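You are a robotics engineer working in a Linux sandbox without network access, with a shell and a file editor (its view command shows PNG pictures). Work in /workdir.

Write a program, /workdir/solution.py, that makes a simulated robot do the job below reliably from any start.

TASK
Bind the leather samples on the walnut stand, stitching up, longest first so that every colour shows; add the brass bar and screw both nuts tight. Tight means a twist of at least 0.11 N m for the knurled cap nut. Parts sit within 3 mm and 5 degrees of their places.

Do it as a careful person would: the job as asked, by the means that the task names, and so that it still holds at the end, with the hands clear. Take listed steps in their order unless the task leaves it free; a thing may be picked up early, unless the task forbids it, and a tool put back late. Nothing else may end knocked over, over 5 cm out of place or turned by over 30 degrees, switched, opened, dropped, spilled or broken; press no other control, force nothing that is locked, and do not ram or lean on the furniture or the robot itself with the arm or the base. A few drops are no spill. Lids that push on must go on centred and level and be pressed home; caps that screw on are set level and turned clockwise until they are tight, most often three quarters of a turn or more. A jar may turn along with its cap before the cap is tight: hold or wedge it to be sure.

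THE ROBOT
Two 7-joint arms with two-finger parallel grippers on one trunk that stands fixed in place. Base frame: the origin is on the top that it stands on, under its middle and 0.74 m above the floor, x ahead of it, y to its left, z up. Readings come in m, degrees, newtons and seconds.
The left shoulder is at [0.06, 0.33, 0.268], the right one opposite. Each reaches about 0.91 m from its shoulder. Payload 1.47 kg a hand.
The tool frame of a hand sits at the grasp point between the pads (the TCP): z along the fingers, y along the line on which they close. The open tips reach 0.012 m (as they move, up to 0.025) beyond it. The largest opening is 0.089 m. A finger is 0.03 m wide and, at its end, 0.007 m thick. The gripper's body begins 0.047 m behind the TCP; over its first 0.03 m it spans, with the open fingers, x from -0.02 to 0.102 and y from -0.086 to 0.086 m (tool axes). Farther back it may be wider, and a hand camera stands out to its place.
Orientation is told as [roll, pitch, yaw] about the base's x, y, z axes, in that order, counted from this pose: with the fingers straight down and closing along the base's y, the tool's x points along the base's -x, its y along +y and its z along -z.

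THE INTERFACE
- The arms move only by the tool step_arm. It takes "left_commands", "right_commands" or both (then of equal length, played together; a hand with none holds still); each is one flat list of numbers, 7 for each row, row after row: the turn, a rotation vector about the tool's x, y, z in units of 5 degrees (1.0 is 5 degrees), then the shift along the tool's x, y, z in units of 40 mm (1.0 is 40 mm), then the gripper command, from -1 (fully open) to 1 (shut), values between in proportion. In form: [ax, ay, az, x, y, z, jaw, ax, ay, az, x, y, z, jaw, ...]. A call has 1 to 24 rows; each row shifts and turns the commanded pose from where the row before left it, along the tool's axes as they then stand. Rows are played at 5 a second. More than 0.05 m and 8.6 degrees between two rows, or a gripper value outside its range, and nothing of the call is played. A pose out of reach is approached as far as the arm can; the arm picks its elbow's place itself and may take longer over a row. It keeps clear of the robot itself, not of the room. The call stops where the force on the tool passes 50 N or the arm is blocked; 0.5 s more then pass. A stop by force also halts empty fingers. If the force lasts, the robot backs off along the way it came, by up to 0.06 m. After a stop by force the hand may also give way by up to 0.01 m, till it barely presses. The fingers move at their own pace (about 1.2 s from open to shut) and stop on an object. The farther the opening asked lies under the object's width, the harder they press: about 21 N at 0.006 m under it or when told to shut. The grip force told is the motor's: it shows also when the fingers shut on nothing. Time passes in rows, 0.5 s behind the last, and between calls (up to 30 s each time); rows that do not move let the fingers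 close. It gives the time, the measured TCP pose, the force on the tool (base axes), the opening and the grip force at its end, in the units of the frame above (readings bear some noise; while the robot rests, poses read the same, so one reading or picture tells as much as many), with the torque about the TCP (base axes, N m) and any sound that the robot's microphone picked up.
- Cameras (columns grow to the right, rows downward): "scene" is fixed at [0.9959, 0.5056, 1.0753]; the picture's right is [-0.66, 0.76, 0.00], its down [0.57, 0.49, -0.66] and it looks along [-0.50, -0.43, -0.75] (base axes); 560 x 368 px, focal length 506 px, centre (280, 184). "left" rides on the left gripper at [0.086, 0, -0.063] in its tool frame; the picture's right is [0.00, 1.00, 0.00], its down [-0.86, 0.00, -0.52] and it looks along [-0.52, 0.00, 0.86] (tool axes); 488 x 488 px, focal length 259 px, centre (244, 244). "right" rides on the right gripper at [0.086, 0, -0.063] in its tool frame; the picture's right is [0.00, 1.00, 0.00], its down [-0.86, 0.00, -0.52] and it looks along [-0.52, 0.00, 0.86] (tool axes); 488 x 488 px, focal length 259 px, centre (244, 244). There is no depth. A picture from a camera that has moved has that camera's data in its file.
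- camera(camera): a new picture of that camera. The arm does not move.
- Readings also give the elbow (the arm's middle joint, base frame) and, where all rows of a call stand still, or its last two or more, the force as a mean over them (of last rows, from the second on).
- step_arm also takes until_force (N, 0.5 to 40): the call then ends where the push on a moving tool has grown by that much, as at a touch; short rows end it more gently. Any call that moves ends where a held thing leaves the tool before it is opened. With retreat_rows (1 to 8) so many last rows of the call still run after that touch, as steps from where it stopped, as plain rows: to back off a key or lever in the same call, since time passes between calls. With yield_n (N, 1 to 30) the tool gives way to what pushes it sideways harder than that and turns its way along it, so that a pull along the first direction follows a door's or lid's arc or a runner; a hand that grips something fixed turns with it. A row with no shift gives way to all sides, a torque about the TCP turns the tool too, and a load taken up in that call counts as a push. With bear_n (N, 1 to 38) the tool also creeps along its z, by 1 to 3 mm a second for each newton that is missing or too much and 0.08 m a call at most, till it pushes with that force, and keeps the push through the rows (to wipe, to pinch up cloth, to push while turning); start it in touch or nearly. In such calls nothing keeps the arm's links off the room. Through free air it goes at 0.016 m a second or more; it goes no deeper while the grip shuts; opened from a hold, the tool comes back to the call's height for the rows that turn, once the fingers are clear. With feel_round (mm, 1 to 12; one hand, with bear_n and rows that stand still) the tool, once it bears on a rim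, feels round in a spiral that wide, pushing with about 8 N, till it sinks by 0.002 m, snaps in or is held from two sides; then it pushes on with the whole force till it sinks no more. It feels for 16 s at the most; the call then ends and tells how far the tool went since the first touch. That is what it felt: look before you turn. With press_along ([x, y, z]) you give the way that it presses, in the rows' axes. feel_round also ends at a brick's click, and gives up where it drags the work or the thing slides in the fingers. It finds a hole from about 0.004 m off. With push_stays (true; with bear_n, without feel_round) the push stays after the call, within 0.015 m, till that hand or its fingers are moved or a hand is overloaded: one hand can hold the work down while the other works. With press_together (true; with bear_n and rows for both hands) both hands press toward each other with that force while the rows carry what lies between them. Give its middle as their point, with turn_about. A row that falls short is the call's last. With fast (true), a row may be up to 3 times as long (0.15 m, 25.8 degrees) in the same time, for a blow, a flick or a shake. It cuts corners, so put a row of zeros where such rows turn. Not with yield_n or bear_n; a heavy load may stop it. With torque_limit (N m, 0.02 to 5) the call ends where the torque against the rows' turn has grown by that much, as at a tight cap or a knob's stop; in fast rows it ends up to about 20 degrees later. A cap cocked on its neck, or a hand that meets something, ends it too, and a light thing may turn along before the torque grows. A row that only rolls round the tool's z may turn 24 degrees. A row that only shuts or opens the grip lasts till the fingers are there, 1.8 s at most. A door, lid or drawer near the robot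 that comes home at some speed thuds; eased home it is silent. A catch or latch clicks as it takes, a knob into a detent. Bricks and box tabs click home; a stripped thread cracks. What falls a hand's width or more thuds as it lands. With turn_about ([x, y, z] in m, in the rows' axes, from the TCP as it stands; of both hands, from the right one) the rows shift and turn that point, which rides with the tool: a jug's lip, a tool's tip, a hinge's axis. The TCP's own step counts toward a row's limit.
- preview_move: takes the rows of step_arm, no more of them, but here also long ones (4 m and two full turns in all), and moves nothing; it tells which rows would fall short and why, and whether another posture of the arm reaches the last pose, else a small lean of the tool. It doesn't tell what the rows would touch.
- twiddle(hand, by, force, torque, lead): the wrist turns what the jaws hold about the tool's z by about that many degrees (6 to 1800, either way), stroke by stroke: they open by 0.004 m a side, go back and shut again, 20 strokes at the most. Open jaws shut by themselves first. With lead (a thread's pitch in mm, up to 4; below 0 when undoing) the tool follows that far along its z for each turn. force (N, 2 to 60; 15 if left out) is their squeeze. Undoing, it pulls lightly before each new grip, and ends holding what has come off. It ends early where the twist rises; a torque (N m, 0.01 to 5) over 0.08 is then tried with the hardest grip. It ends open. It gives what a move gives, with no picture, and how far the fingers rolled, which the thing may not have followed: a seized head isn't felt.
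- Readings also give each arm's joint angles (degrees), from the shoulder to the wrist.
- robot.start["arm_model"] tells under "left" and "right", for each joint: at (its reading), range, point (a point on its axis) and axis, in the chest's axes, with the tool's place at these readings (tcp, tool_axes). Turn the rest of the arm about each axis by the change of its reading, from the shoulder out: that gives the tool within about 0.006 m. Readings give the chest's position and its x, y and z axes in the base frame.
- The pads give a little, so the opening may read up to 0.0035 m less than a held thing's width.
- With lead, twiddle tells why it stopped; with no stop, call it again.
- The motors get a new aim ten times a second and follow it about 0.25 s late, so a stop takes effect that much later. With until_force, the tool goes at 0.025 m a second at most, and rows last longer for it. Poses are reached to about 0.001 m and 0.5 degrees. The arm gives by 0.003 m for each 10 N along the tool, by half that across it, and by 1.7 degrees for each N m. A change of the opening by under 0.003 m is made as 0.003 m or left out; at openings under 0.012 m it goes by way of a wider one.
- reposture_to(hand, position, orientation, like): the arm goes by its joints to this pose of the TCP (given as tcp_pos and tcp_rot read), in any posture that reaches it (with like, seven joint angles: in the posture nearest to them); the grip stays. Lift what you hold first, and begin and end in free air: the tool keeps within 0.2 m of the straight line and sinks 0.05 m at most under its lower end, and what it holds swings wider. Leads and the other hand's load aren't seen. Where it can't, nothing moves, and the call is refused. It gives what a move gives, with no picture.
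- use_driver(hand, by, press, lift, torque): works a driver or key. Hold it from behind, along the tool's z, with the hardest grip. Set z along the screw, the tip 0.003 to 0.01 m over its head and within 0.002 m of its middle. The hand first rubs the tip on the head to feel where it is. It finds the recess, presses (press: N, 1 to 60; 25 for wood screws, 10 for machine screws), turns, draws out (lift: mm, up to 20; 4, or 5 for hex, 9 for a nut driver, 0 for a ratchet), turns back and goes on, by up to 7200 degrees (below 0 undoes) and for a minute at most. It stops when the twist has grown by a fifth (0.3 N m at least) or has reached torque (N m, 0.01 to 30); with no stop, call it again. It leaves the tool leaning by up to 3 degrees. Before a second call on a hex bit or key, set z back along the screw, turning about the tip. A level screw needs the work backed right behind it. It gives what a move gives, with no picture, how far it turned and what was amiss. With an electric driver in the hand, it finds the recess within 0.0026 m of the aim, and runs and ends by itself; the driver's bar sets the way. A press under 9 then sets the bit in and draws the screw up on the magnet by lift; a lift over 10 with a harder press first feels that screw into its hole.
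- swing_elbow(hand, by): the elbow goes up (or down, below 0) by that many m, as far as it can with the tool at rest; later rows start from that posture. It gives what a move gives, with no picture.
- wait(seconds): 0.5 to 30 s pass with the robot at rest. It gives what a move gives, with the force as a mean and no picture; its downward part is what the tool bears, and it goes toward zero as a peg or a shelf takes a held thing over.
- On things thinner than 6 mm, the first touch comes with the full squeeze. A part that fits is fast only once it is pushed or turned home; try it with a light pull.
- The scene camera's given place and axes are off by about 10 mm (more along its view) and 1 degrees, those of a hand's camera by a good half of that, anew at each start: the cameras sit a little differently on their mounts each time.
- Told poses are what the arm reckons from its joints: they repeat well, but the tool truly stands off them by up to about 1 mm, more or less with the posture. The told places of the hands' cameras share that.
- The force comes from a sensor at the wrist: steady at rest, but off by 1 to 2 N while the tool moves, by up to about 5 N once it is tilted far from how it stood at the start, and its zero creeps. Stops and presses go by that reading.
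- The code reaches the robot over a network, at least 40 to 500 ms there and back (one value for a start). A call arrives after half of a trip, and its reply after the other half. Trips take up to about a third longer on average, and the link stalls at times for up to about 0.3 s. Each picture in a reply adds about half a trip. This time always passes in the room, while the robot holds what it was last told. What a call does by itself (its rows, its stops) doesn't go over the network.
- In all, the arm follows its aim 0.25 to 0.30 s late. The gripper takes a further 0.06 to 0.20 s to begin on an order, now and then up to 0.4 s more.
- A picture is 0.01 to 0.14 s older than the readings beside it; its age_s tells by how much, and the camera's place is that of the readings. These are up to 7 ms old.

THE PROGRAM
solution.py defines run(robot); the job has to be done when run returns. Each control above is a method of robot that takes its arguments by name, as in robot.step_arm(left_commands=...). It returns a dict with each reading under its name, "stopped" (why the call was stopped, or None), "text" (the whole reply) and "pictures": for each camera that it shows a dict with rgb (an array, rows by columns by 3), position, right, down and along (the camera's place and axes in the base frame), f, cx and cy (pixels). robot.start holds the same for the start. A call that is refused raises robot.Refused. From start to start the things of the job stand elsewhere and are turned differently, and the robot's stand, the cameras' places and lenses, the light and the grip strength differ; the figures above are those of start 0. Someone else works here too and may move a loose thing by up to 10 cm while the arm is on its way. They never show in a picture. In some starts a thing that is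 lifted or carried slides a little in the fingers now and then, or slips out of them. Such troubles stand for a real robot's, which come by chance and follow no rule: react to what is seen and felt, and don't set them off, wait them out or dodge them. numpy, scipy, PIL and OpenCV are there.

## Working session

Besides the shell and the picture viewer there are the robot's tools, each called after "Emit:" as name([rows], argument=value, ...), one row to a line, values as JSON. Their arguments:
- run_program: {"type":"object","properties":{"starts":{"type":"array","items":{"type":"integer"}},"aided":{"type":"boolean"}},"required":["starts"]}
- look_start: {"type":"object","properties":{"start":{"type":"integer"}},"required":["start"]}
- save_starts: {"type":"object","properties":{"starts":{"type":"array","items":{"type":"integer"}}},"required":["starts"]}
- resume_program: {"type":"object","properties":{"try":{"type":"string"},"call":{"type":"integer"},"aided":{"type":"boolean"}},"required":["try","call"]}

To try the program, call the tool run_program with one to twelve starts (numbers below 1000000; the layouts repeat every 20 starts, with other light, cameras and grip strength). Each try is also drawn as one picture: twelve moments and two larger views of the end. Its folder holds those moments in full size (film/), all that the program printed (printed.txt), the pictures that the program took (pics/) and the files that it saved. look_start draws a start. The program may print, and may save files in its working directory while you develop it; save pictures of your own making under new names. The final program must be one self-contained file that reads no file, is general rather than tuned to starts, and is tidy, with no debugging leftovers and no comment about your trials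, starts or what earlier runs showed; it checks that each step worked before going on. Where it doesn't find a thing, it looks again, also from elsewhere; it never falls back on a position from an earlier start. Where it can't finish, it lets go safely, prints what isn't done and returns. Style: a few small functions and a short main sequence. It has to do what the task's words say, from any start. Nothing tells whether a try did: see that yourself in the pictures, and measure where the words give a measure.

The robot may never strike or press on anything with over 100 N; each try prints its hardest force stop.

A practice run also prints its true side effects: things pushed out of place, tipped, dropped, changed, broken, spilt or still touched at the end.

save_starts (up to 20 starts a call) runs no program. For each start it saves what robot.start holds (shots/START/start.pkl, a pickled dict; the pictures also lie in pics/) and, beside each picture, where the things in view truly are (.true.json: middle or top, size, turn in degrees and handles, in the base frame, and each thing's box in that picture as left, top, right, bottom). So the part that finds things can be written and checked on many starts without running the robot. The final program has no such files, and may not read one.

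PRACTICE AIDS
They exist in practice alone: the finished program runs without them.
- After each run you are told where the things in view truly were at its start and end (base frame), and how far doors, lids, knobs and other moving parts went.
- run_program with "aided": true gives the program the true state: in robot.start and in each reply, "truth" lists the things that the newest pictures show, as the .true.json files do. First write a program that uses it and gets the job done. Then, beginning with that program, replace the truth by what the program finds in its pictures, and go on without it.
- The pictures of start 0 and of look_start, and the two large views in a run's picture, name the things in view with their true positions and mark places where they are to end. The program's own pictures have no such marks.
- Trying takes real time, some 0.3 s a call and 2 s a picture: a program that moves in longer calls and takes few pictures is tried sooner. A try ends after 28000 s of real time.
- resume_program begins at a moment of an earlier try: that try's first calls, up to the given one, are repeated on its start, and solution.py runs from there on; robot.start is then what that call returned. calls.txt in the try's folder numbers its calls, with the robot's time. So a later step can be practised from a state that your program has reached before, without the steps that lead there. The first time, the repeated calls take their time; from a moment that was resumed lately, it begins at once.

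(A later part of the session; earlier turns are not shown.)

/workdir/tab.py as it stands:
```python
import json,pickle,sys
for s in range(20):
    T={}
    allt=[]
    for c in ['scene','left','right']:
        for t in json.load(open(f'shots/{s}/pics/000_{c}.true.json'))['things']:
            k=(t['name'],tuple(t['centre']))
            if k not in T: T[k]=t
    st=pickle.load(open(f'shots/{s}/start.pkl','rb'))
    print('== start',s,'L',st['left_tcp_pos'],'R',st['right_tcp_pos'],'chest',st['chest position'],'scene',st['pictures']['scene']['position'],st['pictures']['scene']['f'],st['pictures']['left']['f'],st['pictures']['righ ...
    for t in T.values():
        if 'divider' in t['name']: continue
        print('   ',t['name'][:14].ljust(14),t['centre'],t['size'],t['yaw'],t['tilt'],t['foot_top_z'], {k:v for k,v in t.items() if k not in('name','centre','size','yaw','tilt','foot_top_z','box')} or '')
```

View /workdir/start0/pics/000_scene.png

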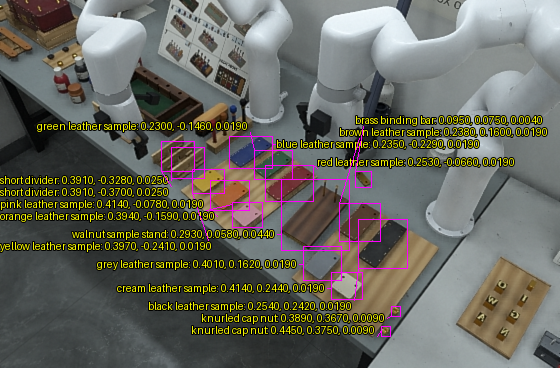

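```bash
cd /workdir && python3 tab.py; ls shots/0 shots/0/pics; python3 -c "
import json;d=json.load(open('shots/9/pics/000_scene.true.json'));print(json.dumps(d)[:3500])"
```

```text
== start 0 L [0.3701, 0.1251, 0.3596] R [0.55, -0.3303, 0.2167] chest [0.0, -0.0001, 0.2681] scene [0.9959 0.5056 1.0753] 505.5 258.7 258.7
    walnut sample  [0.293, 0.058, 0.044] [0.09, 0.19, 0.087] 94.0 0 [0.0, 0.087] 
    black leather  [0.254, 0.242, 0.019] [0.054, 0.152, 0.005] 91.0 0 [0.016, 0.021] 
    red leather sa [0.253, -0.066, 0.019] [0.054, 0.141, 0.005] 86.0 0 [0.016, 0.021] 
    blue leather s [0.235, -0.229, 0.019] [0.054, 0.13, 0.005] 86.0 0 [0.016, 0.021] 
    brown leather  [0.238, 0.16, 0.019] [0.054, 0.119, 0.005] 91.0 0 [0.016, 0.021] 
    green leather  [0.23, -0.146, 0.019] [0.054, 0.108, 0.005] 86.0 0 [0.016, 0.021] 
    orange leather [0.394, -0.159, 0.019] [0.054, 0.097, 0.005] 86.0 0 [0.016, 0.021] 
    grey leather s [0.401, 0.162, 0.019] [0.054, 0.086, 0.005] 91.0 0 [0.016, 0.021] 
    yellow leather [0.397, -0.241, 0.019] [0.054, 0.075, 0.005] 86.0 0 [0.016, 0.021] 
    pink leather s [0.414, -0.078, 0.019] [0.054, 0.064, 0.005] 86.0 0 [0.016, 0.021] 
    cream leather  [0.414, 0.244, 0.019] [0.054, 0.053, 0.005] 91.0 0 [0.016, 0.021] 
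    brass binding  [0.095, 0.075, 0.004] [0.054, 0.022, 0.008] 69.0 0 [0.0, 0.008] 
    knurled cap nu [0.445, 0.375, 0.009] [0.017, 0.017, 0.014] 2.0 88 [-0.003, 0.02] 
    knurled cap nu [0.389, 0.367, 0.009] [0.017, 0.017, 0.014] 173.0 88 [-0.003, 0.02] 
== start 1 L [0.3642, 0.1421, 0.324] R [0.5498, -0.3302, 0.324] chest [0.0001, 0.0001, 0.2681] scene [0.9861 0.1365 0.7143] 496.7 258.7 258.7
    walnut sample  [0.311, 0.062, 0.044] [0.09, 0.19, 0.087] 91.0 0 [0.0, 0.087] 
    black leather  [0.228, 0.245, 0.019] [0.054, 0.152, 0.005] 90.0 0 [0.016, 0.021] 
    red leather sa [0.237, -0.068, 0.019] [0.054, 0.141, 0.005] 93.0 0 [0.016, 0.021] 
    blue leather s [0.24, -0.233, 0.019] [0.054, 0.13, 0.005] 93.0 0 [0.016, 0.021] 
    brown leather  [0.211, 0.163, 0.019] [0.054, 0.119, 0.005] 90.0 0 [0.016, 0.021] 
    green leather  [0.225, -0.151, 0.019] [0.054, 0.108, 0.005] 93.0 0 [0.016, 0.021] 
    orange leather [0.389, -0.143, 0.019] [0.054, 0.097, 0.005] 93.0 0 [0.016, 0.021] 
    grey leather s [0.375, 0.163, 0.019] [0.054, 0.086, 0.005] 90.0 0 [0.016, 0.021] 
    yellow leather [0.402, -0.224, 0.019] [0.054, 0.075, 0.005] 93.0 0 [0.016, 0.021] 
    pink leather s [0.398, -0.06, 0.019] [0.054, 0.064, 0.005] 93.0 0 [0.016, 0.021] 
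    cream leather  [0.388, 0.245, 0.019] [0.054, 0.053, 0.005] 90.0 0 [0.016, 0.021] 
    brass binding  [0.295, 0.328, 0.012] [0.054, 0.022, 0.008] -155.0 0 [0.008, 0.016] 
    knurled cap nu [0.115, 0.224, 0.007] [0.017, 0.017, 0.014] 176.0 0 [0.0, 0.014] 
    knurled cap nu [0.162, 0.309, 0.015] [0.017, 0.017, 0.014] -49.0 0 [0.008, 0.022] 
== start 2 L [0.3728, 0.1214, 0.3165] R [0.5501, -0.3301, 0.3166] chest [-0.0001, 0.0, 0.2681] scene [0.9249 0.0123 0.8131] 473.4 258.7 258.7
    walnut sample  [0.27, 0.052, 0.044] [0.09, 0.19, 0.087] 97.0 0 [0.0, 0.087] 
    black leather  [0.23, 0.246, 0.019] [0.054, 0.152, 0.005] 90.0 0 [0.016, 0.021] 
    red leather sa [0.22, -0.06, 0.019] [0.054, 0.141, 0.005] 90.0 0 [0.016, 0.021] 
    blue leather s [0.215, -0.224, 0.019] [0.054, 0.13, 0.005] 90.0 0 [0.016, 0.021] 
    brown leather  [0.214, 0.164, 0.019] [0.054, 0.119, 0.005] 90.0 0 [0.016, 0.021] 
    green leather  [0.204, -0.142, 0.019] [0.054, 0.108, 0.005] 90.0 0 [0.016, 0.021] 
    orange leather [0.368, -0.142, 0.019] [0.054, 0.097, 0.005] 90.0 0 [0.016, 0.021] 
    grey leather s [0.377, 0.164, 0.019] [0.054, 0.086, 0.005] 90.0 0 [0.016, 0.021] 
    yellow leather [0.377, -0.224, 0.019] [0.054, 0.075, 0.005] 90.0 0 [0.016, 0.021] 
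    pink leather s [0.382, -0.06, 0.019] [0.054, 0.064, 0.005] 90.0 0 [0.016, 0.021] 
    cream leather  [0.391, 0.246, 0.019] [0.054, 0.053, 0.005] 90.0 0 [0.016, 0.021] 
    brass binding  [0.212, 0.352, 0.012] [0.054, 0.022, 0.008] -141.0 0 [0.008, 0.016] 
    knurled cap nu [0.488, 0.169, 0.007] [0.017, 0.017, 0.014] 18.0 0 [0.0, 0.014] 
    knurled cap nu [0.415, 0.066, 0.007] [0.017, 0.017, 0.014] 80.0 0 [0.0, 0.014] 
== start 3 L [0.4397, 0.1458, 0.2637] R [0.5495, -0.3301, 0.2635] chest [-0.0002, -0.0, 0.2681] scene [ 0.8962 -0.178   0.7858] 480.7 258.7 258.7
    walnut sample  [0.244, 0.055, 0.044] [0.09, 0.19, 0.087] 88.0 0 [0.0, 0.087] 
    black leather  [0.228, 0.245, 0.019] [0.054, 0.152, 0.005] 90.0 0 [0.016, 0.021] 
    red leather sa [0.214, -0.062, 0.019] [0.054, 0.141, 0.005] 84.0 0 [0.016, 0.021] 
    blue leather s [0.193, -0.225, 0.019] [0.054, 0.13, 0.005] 84.0 0 [0.016, 0.021] 
    brown leather  [0.211, 0.163, 0.019] [0.054, 0.119, 0.005] 90.0 0 [0.016, 0.021] 
    green leather  [0.19, -0.142, 0.019] [0.054, 0.108, 0.005] 84.0 0 [0.016, 0.021] 
    orange leather [0.353, -0.158, 0.019] [0.054, 0.097, 0.005] 84.0 0 [0.016, 0.021] 
    grey leather s [0.375, 0.163, 0.019] [0.054, 0.086, 0.005] 90.0 0 [0.016, 0.021] 
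    yellow leather [0.354, -0.24, 0.019] [0.054, 0.075, 0.005] 84.0 0 [0.016, 0.021] 
    pink leather s [0.375, -0.077, 0.019] [0.054, 0.064, 0.005] 84.0 0 [0.016, 0.021] 
    cream leather  [0.388, 0.245, 0.019] [0.054, 0.053, 0.005] 90.0 0 [0.016, 0.021] 
    brass binding  [0.315, 0.321, 0.012] [0.054, 0.022, 0.008] 127.0 0 [0.008, 0.016] 
    knurled cap nu [0.461, 0.348, 0.007] [0.017, 0.017, 0.014] -21.0 0 [0.0, 0.014] 
    knurled cap nu [0.095, 0.175, 0.007] [0.017, 0.017, 0.014] 69.0 0 [0.0, 0.014] 
== start 4 L [0.3558, 0.1636, 0.3305] R [0.5498, -0.3302, 0.3308] chest [-0.0001, -0.0001, 0.268] scene [0.8086 0.0953 0.921 ] 422.5 258.7 258.7
    walnut sample  [0.231, 0.046, 0.044] [0.09, 0.19, 0.087] 93.0 0 [0.0, 0.087] 
    black leather  [0.24, 0.234, 0.019] [0.054, 0.152, 0.005] 91.0 0 [0.016, 0.021] 
    red leather sa [0.185, -0.081, 0.019] [0.054, 0.141, 0.005] 91.0 0 [0.016, 0.021] 
    blue leather s [0.184, -0.245, 0.019] [0.054, 0.13, 0.005] 91.0 0 [0.016, 0.021] 
    brown leather  [0.224, 0.152, 0.019] [0.054, 0.119, 0.005] 91.0 0 [0.016, 0.021] 
    green leather  [0.171, -0.163, 0.019] [0.054, 0.108, 0.005] 91.0 0 [0.016, 0.021] 
    orange leather [0.336, -0.159, 0.019] [0.054, 0.097, 0.005] 91.0 0 [0.016, 0.021] 
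    grey leather s [0.388, 0.153, 0.019] [0.054, 0.086, 0.005] 91.0 0 [0.016, 0.021] 
    yellow leather [0.347, -0.241, 0.019] [0.054, 0.075, 0.005] 91.0 0 [0.016, 0.021] 
    pink leather s [0.347, -0.077, 0.019] [0.054, 0.064, 0.005] 91.0 0 [0.016, 0.021] 
    cream leather  [0.401, 0.235, 0.019] [0.054, 0.053, 0.005] 91.0 0 [0.016, 0.021] 
    brass binding  [0.453, 0.318, 0.012] [0.054, 0.022, 0.008] 75.0 0 [0.008, 0.016] 
    knurled cap nu [0.164, 0.325, 0.015] [0.017, 0.017, 0.014] -30.0 0 [0.008, 0.022] 
    knurled cap nu [0.328, 0.367, 0.007] [0.017, 0.017, 0.014] 134.0 0 [0.0, 0.014] 
    sample board   [0.308, 0.234, 0.008] [0.232, 0.31, 0.016] 91.0 0 [0.0, 0.016] 
== start 5 L [0.4392, 0.1462, 0.2698] R [0.5497, -0.3302, 0.2698] chest [-0.0001, 0.0, 0.2679] scene [0.2104 0.6887 0.7743] 485.3 258.7 258.7
    walnut sample  [0.282, 0.062, 0.044] [0.09, 0.19, 0.087] 87.0 0 [0.0, 0.087] 
    black leather  [0.241, 0.247, 0.019] [0.054, 0.152, 0.005] 91.0 0 [0.016, 0.021] 
    red leather sa [0.23, -0.079, 0.019] [0.054, 0.141, 0.005] 89.0 0 [0.016, 0.021] 
    blue leather s [0.222, -0.243, 0.019] [0.054, 0.13, 0.005] 89.0 0 [0.016, 0.021] 
    brown leather  [0.226, 0.164, 0.019] [0.054, 0.119, 0.005] 91.0 0 [0.016, 0.021] 
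    green leather  [0.212, -0.161, 0.019] [0.054, 0.108, 0.005] 89.0 0 [0.016, 0.021] 
    orange leather [0.376, -0.164, 0.019] [0.054, 0.097, 0.005] 89.0 0 [0.016, 0.021] 
    grey leather s [0.39, 0.167, 0.019] [0.054, 0.086, 0.005] 91.0 0 [0.016, 0.021] 
    yellow leather [0.384, -0.246, 0.019] [0.054, 0.075, 0.005] 89.0 0 [0.016, 0.021] 
    pink leather s [0.391, -0.082, 0.019] [0.054, 0.064, 0.005] 89.0 0 [0.016, 0.021] 
    cream leather  [0.402, 0.249, 0.019] [0.054, 0.053, 0.005] 91.0 0 [0.016, 0.021] 
    brass binding  [0.093, 0.125, 0.004] [0.054, 0.022, 0.008] -95.0 0 [0.0, 0.008] 
    knurled cap nu [0.26, 0.351, 0.015] [0.017, 0.017, 0.014] -84.0 0 [0.008, 0.022] 
    knurled cap nu [0.177, 0.31, 0.015] [0.017, 0.017, 0.014] -13.0 0 [0.008, 0.022] 
== start 6 L [0.4162, 0.2014, 0.2976] R [0.5497, -0.3302, 0.2974] chest [0.0, -0.0001, 0.2679] scene [ 1.0168 -0.1472  0.6603] 505.5 258.7 258.7
    walnut sample  [0.23, 0.065, 0.044] [0.09, 0.19, 0.087] 90.0 0 [0.0, 0.087] 
    black leather  [0.228, 0.245, 0.019] [0.054, 0.152, 0.005] 90.0 0 [0.016, 0.021] 
    red leather sa [0.242, -0.072, 0.019] [0.054, 0.141, 0.005] 90.0 0 [0.016, 0.021] 
    blue leather s [0.237, -0.236, 0.019] [0.054, 0.13, 0.005] 90.0 0 [0.016, 0.021] 
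    brown leather  [0.211, 0.163, 0.019] [0.054, 0.119, 0.005] 90.0 0 [0.016, 0.021] 
    green leather  [0.226, -0.154, 0.019] [0.054, 0.108, 0.005] 90.0 0 [0.016, 0.021] 
    orange leather [0.39, -0.154, 0.019] [0.054, 0.097, 0.005] 90.0 0 [0.016, 0.021] 
    grey leather s [0.375, 0.163, 0.019] [0.054, 0.086, 0.005] 90.0 0 [0.016, 0.021] 
    yellow leather [0.399, -0.236, 0.019] [0.054, 0.075, 0.005] 90.0 0 [0.016, 0.021] 
    pink leather s [0.404, -0.072, 0.019] [0.054, 0.064, 0.005] 90.0 0 [0.016, 0.021] 
    cream leather  [0.388, 0.245, 0.019] [0.054, 0.053, 0.005] 90.0 0 [0.016, 0.021] 
    brass binding  [0.467, 0.295, 0.004] [0.054, 0.022, 0.008] 93.0 0 [0.0, 0.008] 
    knurled cap nu [0.292, 0.371, 0.009] [0.017, 0.017, 0.014] -5.0 88 [-0.004, 0.021] 
    knurled cap nu [0.249, 0.303, 0.015] [0.017, 0.017, 0.014] 179.0 0 [0.008, 0.022] 
== start 7 L [0.4157, 0.2034, 0.2811] R [0.4337, -0.3306, 0.2809] chest [0.0001, -0.0001, 0.2681] scene [0.8682 0.2528 0.696 ] 464.6 258.7 258.7
    walnut sample  [0.232, 0.069, 0.044] [0.09, 0.19, 0.087] 90.0 0 [0.0, 0.087] 
    black leather  [0.228, 0.245, 0.019] [0.054, 0.152, 0.005] 90.0 0 [0.016, 0.021] 
    red leather sa [0.182, -0.034, 0.019] [0.054, 0.141, 0.005] 91.0 0 [0.016, 0.021] 
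    blue leather s [0.18, -0.198, 0.019] [0.054, 0.13, 0.005] 91.0 0 [0.016, 0.021] 
    brown leather  [0.212, 0.163, 0.019] [0.054, 0.119, 0.005] 90.0 0 [0.016, 0.021] 
    green leather  [0.167, -0.117, 0.019] [0.054, 0.108, 0.005] 91.0 0 [0.016, 0.021] 
    orange leather [0.332, -0.113, 0.019] [0.054, 0.097, 0.005] 91.0 0 [0.016, 0.021] 
    grey leather s [0.375, 0.163, 0.019] [0.054, 0.086, 0.005] 90.0 0 [0.016, 0.021] 
    yellow leather [0.343, -0.195, 0.019] [0.054, 0.075, 0.005] 91.0 0 [0.016, 0.021] 
    pink leather s [0.343, -0.031, 0.019] [0.054, 0.064, 0.005] 91.0 0 [0.016, 0.021] 
    cream leather  [0.388, 0.245, 0.019] [0.054, 0.053, 0.005] 90.0 0 [0.016, 0.021] 
    brass binding  [0.072, 0.149, 0.004] [0.054, 0.022, 0.008] -122.0 0 [0.0, 0.008] 
    knurled cap nu [0.269, 0.296, 0.015] [0.017, 0.017, 0.014] 75.0 0 [0.008, 0.022] 
    knurled cap nu [0.183, 0.37, 0.011] [0.017, 0.017, 0.014] 99.0 33 [-0.001, 0.022] 
    red dauber     [0.281, -0.33, 0.058] [0.022, 0.022, 0.104] 90.0 0 [0.006, 0.11] 
== start 8 L [0.3645, 0.1422, 0.3691] R [0.5499, -0.3299, 0.2163] chest [0.0, 0.0001, 0.268] scene [ 0.8415 -0.0646  0.8764] 497.6 258.7 258.7
    walnut sample  [0.288, 0.046, 0.044] [0.09, 0.19, 0.087] 87.0 0 [0.0, 0.087] 
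    black leather  [0.243, 0.243, 0.019] [0.054, 0.152, 0.005] 86.0 0 [0.016, 0.021] 
    red leather sa [0.226, -0.094, 0.019] [0.054, 0.141, 0.005] 89.0 0 [0.016, 0.021] 
    blue leather s [0.219, -0.258, 0.019] [0.054, 0.13, 0.005] 89.0 0 [0.016, 0.021] 
    brown leather  [0.221, 0.162, 0.019] [0.054, 0.119, 0.005] 86.0 0 [0.016, 0.021] 
    green leather  [0.209, -0.176, 0.019] [0.054, 0.108, 0.005] 89.0 0 [0.016, 0.021] 
    orange leather [0.373, -0.177, 0.019] [0.054, 0.097, 0.005] 89.0 0 [0.016, 0.021] 
    grey leather s [0.384, 0.152, 0.019] [0.054, 0.086, 0.005] 86.0 0 [0.016, 0.021] 
    yellow leather [0.381, -0.259, 0.019] [0.054, 0.075, 0.005] 89.0 0 [0.016, 0.021] 
    pink leather s [0.388, -0.095, 0.019] [0.054, 0.064, 0.005] 89.0 0 [0.016, 0.021] 
    cream leather  [0.403, 0.233, 0.019] [0.054, 0.053, 0.005] 86.0 0 [0.016, 0.021] 
    brass binding  [0.09, 0.164, 0.004] [0.054, 0.022, 0.008] 49.0 0 [0.0, 0.008] 
    knurled cap nu [0.177, 0.392, 0.007] [0.017, 0.017, 0.014] 111.0 180 [0.0, 0.014] 
    knurled cap nu [0.443, 0.34, 0.015] [0.017, 0.017, 0.014] -131.0 0 [0.008, 0.022] 
== start 9 L [0.3808, 0.0921, 0.35] R [0.6653, -0.3303, 0.2164] chest [-0.0002, 0.0, 0.2681] scene [ 0.9886 -0.0922  0.8307] 479.6 258.7 258.7
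    walnut sample  [0.312, 0.046, 0.044] [0.09, 0.19, 0.087] 91.0 0 [0.0, 0.087] 
    black leather  [0.228, 0.245, 0.019] [0.054, 0.152, 0.005] 90.0 0 [0.016, 0.021] 
    red leather sa [0.177, -0.076, 0.019] [0.054, 0.141, 0.005] 92.0 0 [0.016, 0.021] 
    blue leather s [0.178, -0.24, 0.019] [0.054, 0.13, 0.005] 92.0 0 [0.016, 0.021] 
    brown leather  [0.211, 0.163, 0.019] [0.054, 0.119, 0.005] 90.0 0 [0.016, 0.021] 
    green leather  [0.164, -0.158, 0.019] [0.054, 0.108, 0.005] 92.0 0 [0.016, 0.021] 
    orange leather [0.328, -0.152, 0.019] [0.054, 0.097, 0.005] 92.0 0 [0.016, 0.021] 
    grey leather s [0.375, 0.163, 0.019] [0.054, 0.086, 0.005] 90.0 0 [0.016, 0.021] 
    yellow leather [0.34, -0.234, 0.019] [0.054, 0.075, 0.005] 92.0 0 [0.016, 0.021] 
    pink leather s [0.339, -0.07, 0.019] [0.054, 0.064, 0.005] 92.0 0 [0.016, 0.021] 
    cream leather  [0.388, 0.245, 0.019] [0.054, 0.053, 0.005] 90.0 0 [0.016, 0.021] 
    brass binding  [0.174, 0.363, 0.011] [0.054, 0.022, 0.008] 168.0 29 [0.0, 0.023] 
    knurled cap nu [0.47, 0.244, 0.007] [0.017, 0.017, 0.014] -68.0 0 [0.0, 0.014] 
    knurled cap nu [0.48, 0.2, 0.007] [0.017, 0.017, 0.014] -19.0 0 [0.0, 0.014] 
== start 10 L [0.3733, 0.1183, 0.3648] R [0.5499, -0.3293, 0.2165] chest [0.0, 0.0, 0.268] scene [ 0.897  -0.191   0.7837] 460.5 258.7 258.7
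    walnut sample  [0.302, 0.06, 0.044] [0.09, 0.19, 0.087] 89.0 0 [0.0, 0.087] 
    black leather  [0.252, 0.242, 0.019] [0.054, 0.152, 0.005] 91.0 0 [0.016, 0.021] 
    red leather sa [0.217, -0.08, 0.019] [0.054, 0.141, 0.005] 90.0 0 [0.016, 0.021] 
    blue leather s [0.211, -0.244, 0.019] [0.054, 0.13, 0.005] 90.0 0 [0.016, 0.021] 
    brown leather  [0.237, 0.16, 0.019] [0.054, 0.119, 0.005] 91.0 0 [0.016, 0.021] 
    green leather  [0.2, -0.162, 0.019] [0.054, 0.108, 0.005] 90.0 0 [0.016, 0.021] 
    orange leather [0.365, -0.162, 0.019] [0.054, 0.097, 0.005] 90.0 0 [0.016, 0.021] 
    grey leather s [0.401, 0.163, 0.019] [0.054, 0.086, 0.005] 91.0 0 [0.016, 0.021] 
    yellow leather [0.374, -0.244, 0.019] [0.054, 0.075, 0.005] 90.0 0 [0.016, 0.021] 
    pink leather s [0.379, -0.081, 0.019] [0.054, 0.064, 0.005] 90.0 0 [0.016, 0.021] 
    cream leather  [0.413, 0.245, 0.019] [0.054, 0.053, 0.005] 91.0 0 [0.016, 0.021] 
    brass binding  [0.176, 0.319, 0.012] [0.054, 0.022, 0.008] 152.0 0 [0.008, 0.016] 
    knurled cap nu [0.092, 0.057, 0.007] [0.017, 0.017, 0.014] -71.0 0 [0.0, 0.014] 
    knurled cap nu [0.436, 0.375, 0.009] [0.017, 0.017, 0.014] 179.0 88 [0.0, 0.018] 
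== start 11 L [0.3744, 0.1137, 0.3689] R [0.5497, -0.331, 0.2161] chest [-0.0001, -0.0001, 0.2681] scene [ 1.0115 -0.1353  0.6414] 505.5 258.7 258.7
< truncated lines 169-175 >
....0 0 [0.016, 0.021] 
    grey leather s [0.375, 0.163, 0.019] [0.054, 0.086, 0.005] 90.0 0 [0.016, 0.021] 
    yellow leather [0.398, -0.226, 0.019] [0.054, 0.075, 0.005] 94.0 0 [0.016, 0.021] 
    pink leather s [0.39, -0.062, 0.019] [0.054, 0.064, 0.005] 94.0 0 [0.016, 0.021] 
    cream leather  [0.388, 0.245, 0.019] [0.054, 0.053, 0.005] 90.0 0 [0.016, 0.021] 
    brass binding  [0.177, 0.347, 0.012] [0.054, 0.022, 0.008] -178.0 0 [0.008, 0.016] 
    knurled cap nu [0.019, 0.188, 0.007] [0.017, 0.017, 0.014] 101.0 0 [0.0, 0.014] 
    knurled cap nu [0.419, 0.324, 0.015] [0.017, 0.017, 0.014] 160.0 0 [0.008, 0.022] 
== start 12 L [0.3887, 0.0506, 0.2842] R [0.4341, -0.33, 0.2844] chest [-0.0002, -0.0001, 0.268] scene [0.2286 0.6308 0.8402] 441.6 258.7 258.7
    walnut sample  [0.314, 0.044, 0.044] [0.09, 0.19, 0.087] 90.0 0 [0.0, 0.087] 
    black leather  [0.228, 0.245, 0.019] [0.054, 0.152, 0.005] 90.0 0 [0.016, 0.021] 
    red leather sa [0.248, -0.075, 0.019] [0.054, 0.141, 0.005] 85.0 0 [0.016, 0.021] 
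    blue leather s [0.23, -0.238, 0.019] [0.054, 0.13, 0.005] 85.0 0 [0.016, 0.021] 
    brown leather  [0.212, 0.163, 0.019] [0.054, 0.119, 0.005] 90.0 0 [0.016, 0.021] 
    green leather  [0.225, -0.156, 0.019] [0.054, 0.108, 0.005] 85.0 0 [0.016, 0.021] 
    orange leather [0.389, -0.169, 0.019] [0.054, 0.097, 0.005] 85.0 0 [0.016, 0.021] 
    grey leather s [0.375, 0.163, 0.019] [0.054, 0.086, 0.005] 90.0 0 [0.016, 0.021] 
    yellow leather [0.392, -0.251, 0.019] [0.054, 0.075, 0.005] 85.0 0 [0.016, 0.021] 
    pink leather s [0.409, -0.088, 0.019] [0.054, 0.064, 0.005] 85.0 0 [0.016, 0.021] 
    cream leather  [0.389, 0.245, 0.019] [0.054, 0.053, 0.005] 90.0 0 [0.016, 0.021] 
    brass binding  [0.25, 0.385, 0.008] [0.054, 0.022, 0.008] 92.0 9 [0.0, 0.016] 
    knurled cap nu [0.165, 0.028, 0.007] [0.017, 0.017, 0.014] -68.0 0 [0.0, 0.014] 
    knurled cap nu [0.442, 0.051, 0.007] [0.017, 0.017, 0.014] 50.0 0 [0.0, 0.014] 
    red dauber     [0.281, -0.33, 0.058] [0.022, 0.022, 0.104] 90.0 0 [0.006, 0.11] 
== start 13 L [0.356, 0.1627, 0.3619] R [0.5498, -0.3307, 0.2158] chest [0.0001, -0.0002, 0.268] scene [0.7212 0.3434 0.897 ] 453.8 258.7 258.7
    walnut sample  [0.32, 0.062, 0.044] [0.09, 0.19, 0.087] 86.0 0 [0.0, 0.087] 
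    black leather  [0.228, 0.245, 0.019] [0.054, 0.152, 0.005] 90.0 0 [0.016, 0.021] 
    red leather sa [0.186, -0.054, 0.019] [0.054, 0.141, 0.005] 88.0 0 [0.016, 0.021] 
    blue leather s [0.175, -0.218, 0.019] [0.054, 0.13, 0.005] 88.0 0 [0.016, 0.021] 
    brown leather  [0.211, 0.163, 0.019] [0.054, 0.119, 0.005] 90.0 0 [0.016, 0.021] 
    green leather  [0.166, -0.136, 0.019] [0.054, 0.108, 0.005] 88.0 0 [0.016, 0.021] 
    orange leather [0.331, -0.141, 0.019] [0.054, 0.097, 0.005] 88.0 0 [0.016, 0.021] 
    grey leather s [0.375, 0.163, 0.019] [0.054, 0.086, 0.005] 90.0 0 [0.016, 0.021] 
    yellow leather [0.337, -0.224, 0.019] [0.054, 0.075, 0.005] 88.0 0 [0.016, 0.021] 
    pink leather s [0.347, -0.06, 0.019] [0.054, 0.064, 0.005] 88.0 0 [0.016, 0.021] 
    cream leather  [0.388, 0.245, 0.019] [0.054, 0.053, 0.005] 90.0 0 [0.016, 0.021] 
    brass binding  [0.201, 0.327, 0.012] [0.054, 0.022, 0.008] 90.0 0 [0.008, 0.016] 
    knurled cap nu [0.334, 0.239, 0.015] [0.017, 0.017, 0.014] 20.0 0 [0.008, 0.022] 
    knurled cap nu [0.302, 0.374, 0.007] [0.017, 0.017, 0.014] -174.0 0 [0.0, 0.014] 
== start 14 L [0.446, 0.1225, 0.2781] R [0.4344, -0.3298, 0.2783] chest [0.0, 0.0, 0.2679] scene [ 0.7445 -0.1527  0.8624] 504.5 258.7 258.7
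    walnut sample  [0.36, 0.049, 0.044] [0.09, 0.19, 0.087] -91.0 0 [0.0, 0.087] 
    black leather  [0.228, 0.245, 0.019] [0.054, 0.152, 0.005] 90.0 0 [0.016, 0.021] 
    red leather sa [0.248, -0.074, 0.019] [0.054, 0.141, 0.005] 88.0 0 [0.016, 0.021] 
    blue leather s [0.236, -0.238, 0.019] [0.054, 0.13, 0.005] 88.0 0 [0.016, 0.021] 
    brown leather  [0.211, 0.163, 0.019] [0.054, 0.119, 0.005] 90.0 0 [0.016, 0.021] 
    green leather  [0.228, -0.155, 0.019] [0.054, 0.108, 0.005] 88.0 0 [0.016, 0.021] 
    orange leather [0.392, -0.161, 0.019] [0.054, 0.097, 0.005] 88.0 0 [0.016, 0.021] 
    grey leather s [0.375, 0.163, 0.019] [0.054, 0.086, 0.005] 90.0 0 [0.016, 0.021] 
    yellow leather [0.399, -0.244, 0.019] [0.054, 0.075, 0.005] 88.0 0 [0.016, 0.021] 
    pink leather s [0.409, -0.08, 0.019] [0.054, 0.064, 0.005] 88.0 0 [0.016, 0.021] 
    cream leather  [0.388, 0.245, 0.019] [0.054, 0.053, 0.005] 90.0 0 [0.016, 0.021] 
    knurled cap nu [0.47, 0.245, 0.007] [0.017, 0.017, 0.014] -143.0 0 [0.0, 0.014] 
    knurled cap nu [0.017, 0.256, 0.007] [0.017, 0.017, 0.014] 98.0 0 [0.0, 0.014] 
    red dauber     [0.281, -0.33, 0.058] [0.022, 0.022, 0.104] 90.0 0 [0.006, 0.11] 
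== start 15 L [0.4293, 0.1729, 0.2934] R [0.4339, -0.3304, 0.2932] chest [0.0001, 0.0, 0.268] scene [0.8594 0.132  0.7653] 413.5 258.7 258.7
    walnut sample  [0.263, 0.053, 0.044] [0.09, 0.19, 0.087] 92.0 0 [0.0, 0.087] 
    black leather  [0.23, 0.24, 0.019] [0.054, 0.152, 0.005] 93.0 0 [0.016, 0.021] 
    red leather sa [0.15, -0.062, 0.019] [0.054, 0.141, 0.005] 93.0 0 [0.016, 0.021] 
    blue leather s [0.153, -0.226, 0.019] [0.054, 0.13, 0.005] 93.0 0 [0.016, 0.021] 
    brown leather  [0.217, 0.157, 0.019] [0.054, 0.119, 0.005] 93.0 0 [0.016, 0.021] 
    green leather  [0.138, -0.145, 0.019] [0.054, 0.108, 0.005] 93.0 0 [0.016, 0.021] 
    orange leather [0.302, -0.136, 0.019] [0.054, 0.097, 0.005] 93.0 0 [0.016, 0.021] 
    grey leather s [0.381, 0.165, 0.019] [0.054, 0.086, 0.005] 93.0 0 [0.016, 0.021] 
    yellow leather [0.316, -0.218, 0.019] [0.054, 0.075, 0.005] 93.0 0 [0.016, 0.021] 
    pink leather s [0.312, -0.054, 0.019] [0.054, 0.064, 0.005] 93.0 0 [0.016, 0.021] 
    cream leather  [0.39, 0.248, 0.019] [0.054, 0.053, 0.005] 93.0 0 [0.016, 0.021] 
    brass binding  [0.458, 0.215, 0.011] [0.054, 0.022, 0.008] -115.0 20 [0.0, 0.022] 
    knurled cap nu [0.382, 0.317, 0.015] [0.017, 0.017, 0.014] -114.0 0 [0.008, 0.022] 
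    knurled cap nu [0.446, 0.332, 0.015] [0.017, 0.017, 0.014] 10.0 0 [0.008, 0.022] 
    red dauber     [0.281, -0.33, 0.058] [0.022, 0.022, 0.104] 90.0 0 [0.006, 0.11] 
== start 16 L [0.3857, 0.0649, 0.3357] R [0.4343, -0.3305, 0.3356] chest [-0.0001, 0.0, 0.2681] scene [ 0.1502 -0.5583  0.8286] 498.8 258.7 258.7
    walnut sample  [0.284, 0.05, 0.044] [0.09, 0.19, 0.087] 87.0 0 [0.0, 0.087] 
    black leather  [0.252, 0.24, 0.019] [0.054, 0.152, 0.005] 91.0 0 [0.016, 0.021] 
    red leather sa [0.25, -0.078, 0.019] [0.054, 0.141, 0.005] 90.0 0 [0.016, 0.021] 
    blue leather s [0.245, -0.242, 0.019] [0.054, 0.13, 0.005] 90.0 0 [0.016, 0.021] 
    brown leather  [0.237, 0.158, 0.019] [0.054, 0.119, 0.005] 91.0 0 [0.016, 0.021] 
    green leather  [0.234, -0.16, 0.019] [0.054, 0.108, 0.005] 90.0 0 [0.016, 0.021] 
    orange leather [0.398, -0.159, 0.019] [0.054, 0.097, 0.005] 90.0 0 [0.016, 0.021] 
    grey leather s [0.401, 0.162, 0.019] [0.054, 0.086, 0.005] 91.0 0 [0.016, 0.021] 
    yellow leather [0.408, -0.241, 0.019] [0.054, 0.075, 0.005] 90.0 0 [0.016, 0.021] 
    pink leather s [0.411, -0.077, 0.019] [0.054, 0.064, 0.005] 90.0 0 [0.016, 0.021] 
    cream leather  [0.412, 0.244, 0.019] [0.054, 0.053, 0.005] 91.0 0 [0.016, 0.021] 
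    brass binding  [0.103, 0.097, 0.004] [0.054, 0.022, 0.008] 170.0 0 [0.0, 0.008] 
    knurled cap nu [0.101, 0.035, 0.007] [0.017, 0.017, 0.014] -100.0 0 [0.0, 0.014] 
    knurled cap nu [0.423, 0.013, 0.007] [0.017, 0.017, 0.014] 174.0 0 [0.0, 0.014] 
    red dauber     [0.281, -0.33, 0.058] [0.022, 0.022, 0.104] 90.0 0 [0.006, 0.11] 
== start 17 L [0.438, 0.148, 0.2807] R [0.4337, -0.3303, 0.2809] chest [-0.0, -0.0001, 0.268] scene [ 0.8424 -0.2078  0.741 ] 454.1 258.7 258.7
    walnut sample  [0.272, 0.057, 0.044] [0.09, 0.19, 0.087] -93.0 0 [0.0, 0.087] 
    black leather  [0.231, 0.244, 0.019] [0.054, 0.152, 0.005] 89.0 0 [0.016, 0.021] 
    red leather sa [0.233, -0.066, 0.019] [0.054, 0.141, 0.005] 87.0 0 [0.016, 0.021] 
    blue leather s [0.22, -0.229, 0.019] [0.054, 0.13, 0.005] 87.0 0 [0.016, 0.021] 
    brown leather  [0.213, 0.162, 0.019] [0.054, 0.119, 0.005] 89.0 0 [0.016, 0.021] 
    green leather  [0.213, -0.147, 0.019] [0.054, 0.108, 0.005] 87.0 0 [0.016, 0.021] 
    orange leather [0.377, -0.155, 0.019] [0.054, 0.097, 0.005] 87.0 0 [0.016, 0.021] 
    grey leather s [0.377, 0.16, 0.019] [0.054, 0.086, 0.005] 89.0 0 [0.016, 0.021] 
    yellow leather [0.382, -0.237, 0.019] [0.054, 0.075, 0.005] 87.0 0 [0.016, 0.021] 
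    pink leather s [0.394, -0.073, 0.019] [0.054, 0.064, 0.005] 87.0 0 [0.016, 0.021] 
    cream leather  [0.391, 0.242, 0.019] [0.054, 0.053, 0.005] 89.0 0 [0.016, 0.021] 
    brass binding  [0.371, 0.375, 0.009] [0.054, 0.022, 0.008] -151.0 12 [0.0, 0.017] 
    knurled cap nu [0.215, 0.317, 0.015] [0.017, 0.017, 0.014] -1.0 0 [0.008, 0.022] 
    knurled cap nu [0.408, 0.009, 0.007] [0.017, 0.017, 0.014] 6.0 0 [0.0, 0.014] 
    red dauber     [0.281, -0.33, 0.058] [0.022, 0.022, 0.104] 90.0 0 [0.006, 0.11] 
== start 18 L [0.4177, 0.1987, 0.29] R [0.4338, -0.3298, 0.29] chest [0.0001, -0.0001, 0.2679] scene [1.1509 0.3087 0.9055] 505.5 258.7 258.7
    walnut sample  [0.244, 0.05, 0.044] [0.09, 0.19, 0.087] 94.0 0 [0.0, 0.087] 
    black leather  [0.231, 0.25, 0.019] [0.054, 0.152, 0.005] 89.0 0 [0.016, 0.021] 
    red leather sa [0.245, -0.063, 0.019] [0.054, 0.141, 0.005] 90.0 0 [0.016, 0.021] 
    blue leather s [0.24, -0.227, 0.019] [0.054, 0.13, 0.005] 90.0 0 [0.016, 0.021] 
    brown leather  [0.212, 0.168, 0.019] [0.054, 0.119, 0.005] 89.0 0 [0.016, 0.021] 
    green leather  [0.229, -0.145, 0.019] [0.054, 0.108, 0.005] 90.0 0 [0.016, 0.021] 
    orange leather [0.393, -0.145, 0.019] [0.054, 0.097, 0.005] 90.0 0 [0.016, 0.021] 
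    grey leather s [0.376, 0.165, 0.019] [0.054, 0.086, 0.005] 89.0 0 [0.016, 0.021] 
    yellow leather [0.402, -0.227, 0.019] [0.054, 0.075, 0.005] 90.0 0 [0.016, 0.021] 
    pink leather s [0.407, -0.063, 0.019] [0.054, 0.064, 0.005] 90.0 0 [0.016, 0.021] 
    cream leather  [0.391, 0.246, 0.019] [0.054, 0.053, 0.005] 89.0 0 [0.016, 0.021] 
    brass binding  [0.263, 0.352, 0.012] [0.054, 0.022, 0.008] -160.0 0 [0.008, 0.016] 
    knurled cap nu [0.164, 0.316, 0.015] [0.017, 0.017, 0.014] -135.0 0 [0.008, 0.022] 
    knurled cap nu [0.1, 0.239, 0.007] [0.017, 0.017, 0.014] -146.0 0 [0.0, 0.014] 
    red dauber     [0.281, -0.33, 0.058] [0.022, 0.022, 0.104] 90.0 0 [0.006, 0.11] 
== start 19 L [0.4391, 0.1464, 0.2868] R [0.4337, -0.3297, 0.2868] chest [-0.0, 0.0002, 0.2681] scene [ 0.6367 -0.3138  0.8942] 445.1 258.7 258.7
    walnut sample  [0.305, 0.055, 0.044] [0.09, 0.19, 0.087] 86.0 0 [0.0, 0.087] 
    black leather  [0.228, 0.245, 0.019] [0.054, 0.152, 0.005] 90.0 0 [0.016, 0.021] 
    red leather sa [0.219, -0.072, 0.019] [0.054, 0.141, 0.005] 95.0 0 [0.016, 0.021] 
    blue leather s [0.229, -0.236, 0.019] [0.054, 0.13, 0.005] 95.0 0 [0.016, 0.021] 
    brown leather  [0.211, 0.163, 0.019] [0.054, 0.119, 0.005] 90.0 0 [0.016, 0.021] 
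    green leather  [0.21, -0.155, 0.019] [0.054, 0.108, 0.005] 95.0 0 [0.016, 0.021] 
    orange leather [0.374, -0.14, 0.019] [0.054, 0.097, 0.005] 95.0 0 [0.016, 0.021] 
    grey leather s [0.375, 0.163, 0.019] [0.054, 0.086, 0.005] 90.0 0 [0.016, 0.021] 
    yellow leather [0.39, -0.221, 0.019] [0.054, 0.075, 0.005] 95.0 0 [0.016, 0.021] 
    pink leather s [0.38, -0.058, 0.019] [0.054, 0.064, 0.005] 95.0 0 [0.016, 0.021] 
    cream leather  [0.388, 0.245, 0.019] [0.054, 0.053, 0.005] 90.0 0 [0.016, 0.021] 
    brass binding  [0.456, 0.331, 0.011] [0.054, 0.022, 0.008] -179.0 15 [0.0, 0.022] 
    knurled cap nu [0.054, 0.087, 0.007] [0.017, 0.017, 0.014] -67.0 0 [0.0, 0.014] 
    knurled cap nu [0.461, 0.253, 0.011] [0.017, 0.017, 0.014] -104.0 33 [-0.001, 0.022] 
shots/0:
pics
start.pkl

shots/0/pics:
000_left.json
000_left.png
000_left.true.json
000_right.json
000_right.png
000_right.true.json
000_scene.json
000_scene.png
000_scene.true.json
{"time_s": 0.0, "things": [{"name": "walnut sample stand", "centre": [0.312, 0.046, 0.044], "size": [0.09, 0.19, 0.087], "yaw": 91.0, "tilt": 0, "foot_top_z": [0.0, 0.087], "box": [303, 186, 355, 270]}, {"name": "black leather sample", "centre": [0.228, 0.245, 0.019], "size": [0.054, 0.152, 0.005], "yaw": 90.0, "tilt": 0, "foot_top_z": [0.016, 0.021], "box": [390, 176, 427, 225]}, {"name": "red leather sample", "centre": [0.177, -0.076, 0.019], "size": [0.054, 0.141, 0.005], "yaw": 92.0, "tilt": 0, "foot_top_z": [0.016, 0.021], "box": [258, 166, 284, 210]}, {"name": "blue leather sample", "centre": [0.178, -0.24, 0.019], "size": [0.054, 0.13, 0.005], "yaw": 92.0, "tilt": 0, "foot_top_z": [0.016, 0.021], "box": [189, 169, 214, 210]}, {"name": "brown leather sample", "centre": [0.211, 0.163, 0.019], "size": [0.054, 0.119, 0.005],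 "yaw": 90.0, "tilt": 0, "foot_top_z": [0.016, 0.021], "box": [357, 177, 388, 215]}, {"name": "green leather sample", "centre": [0.164, -0.158, 0.019], "size": [0.054, 0.108, 0.005], "yaw": 92.0, "tilt": 0, "foot_top_z": [0.016, 0.021], "box": [225, 168, 248, 201]}, {"name": "orange leather sample", "centre": [0.328, -0.152, 0.019], "size": [0.054, 0.097, 0.005], "yaw": 92.0, "tilt": 0, "foot_top_z": [0.016, 0.021], "box": [225, 219, 251, 256]}, {"name": "grey leather sample", "centre": [0.375, 0.163, 0.019], "size": [0.054, 0.086, 0.005], "yaw": 90.0, "tilt": 0, "foot_top_z": [0.016, 0.021], "box": [370, 234, 402, 268]}, {"name": "yellow leather sample", "centre": [0.34, -0.234, 0.019], "size": [0.054, 0.075, 0.005], "yaw": 92.0, "tilt": 0, "foot_top_z": [0.016, 0.021], "box": [186, 228, 212, 258]}, {"name": "pink leather sample", "centre": [0.339, -0.07, 0.019], "size": [0.054, 0.064, 0.005], "yaw": 92.0, "tilt": 0, "foot_top_z": [0.016, 0.021], "box": [262, 227, 289, 253]}, {"name": "cream leather sample", "centre": [0.388, 0.245, 0.019], "size": [0.054, 0.053, 0.005], "yaw": 90.0, "tilt": 0, "foot_top_z": [0.016, 0.021], "box": [410, 244, 441, 266]}, {"name": "brass binding bar", "centre": [0.174, 0.363, 0.011], "size": [0.054, 0.022, 0.008], "yaw": 168.0, "tilt": 29, "foot_top_z": [0.0, 0.023], "box": [444, 176, 456, 194]}, {"name": "knurled cap nut", "centre": [0.47, 0.244, 0.007], "size": [0.017, 0.017, 0.014], "yaw": -68.0, "tilt": 0, "foot_top_z": [0.0, 0.014], "box": [428, 286, 439, 297]}, {"name": "knurled cap nut", "centre": [0.48, 0.2, 0.007], "size": [0.017, 0.017, 0.014], "yaw": -19.0, "tilt": 0, "foot_top_z": [0.0, 0.014], "box": [408, 291, 418, 301]}, {"name": "short divider", "centre": [0.391, -0.328, 0.025], "size": [0.117, 0.006, 0.034], "yaw": -180.0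, "tilt": 0, "foot_top_z": [0.008, 0.042], "box": [144, 234, 158, 290]}, {"name": "short divider", "centre": [0.391, -0.37, 0.025], "size": [0.117, 0.006, 0.034], "yaw": -180.0, "tilt": 0, "foot_top_z": [0.008, 0.042], "box": [122, 234, 138, 291]}]}
```

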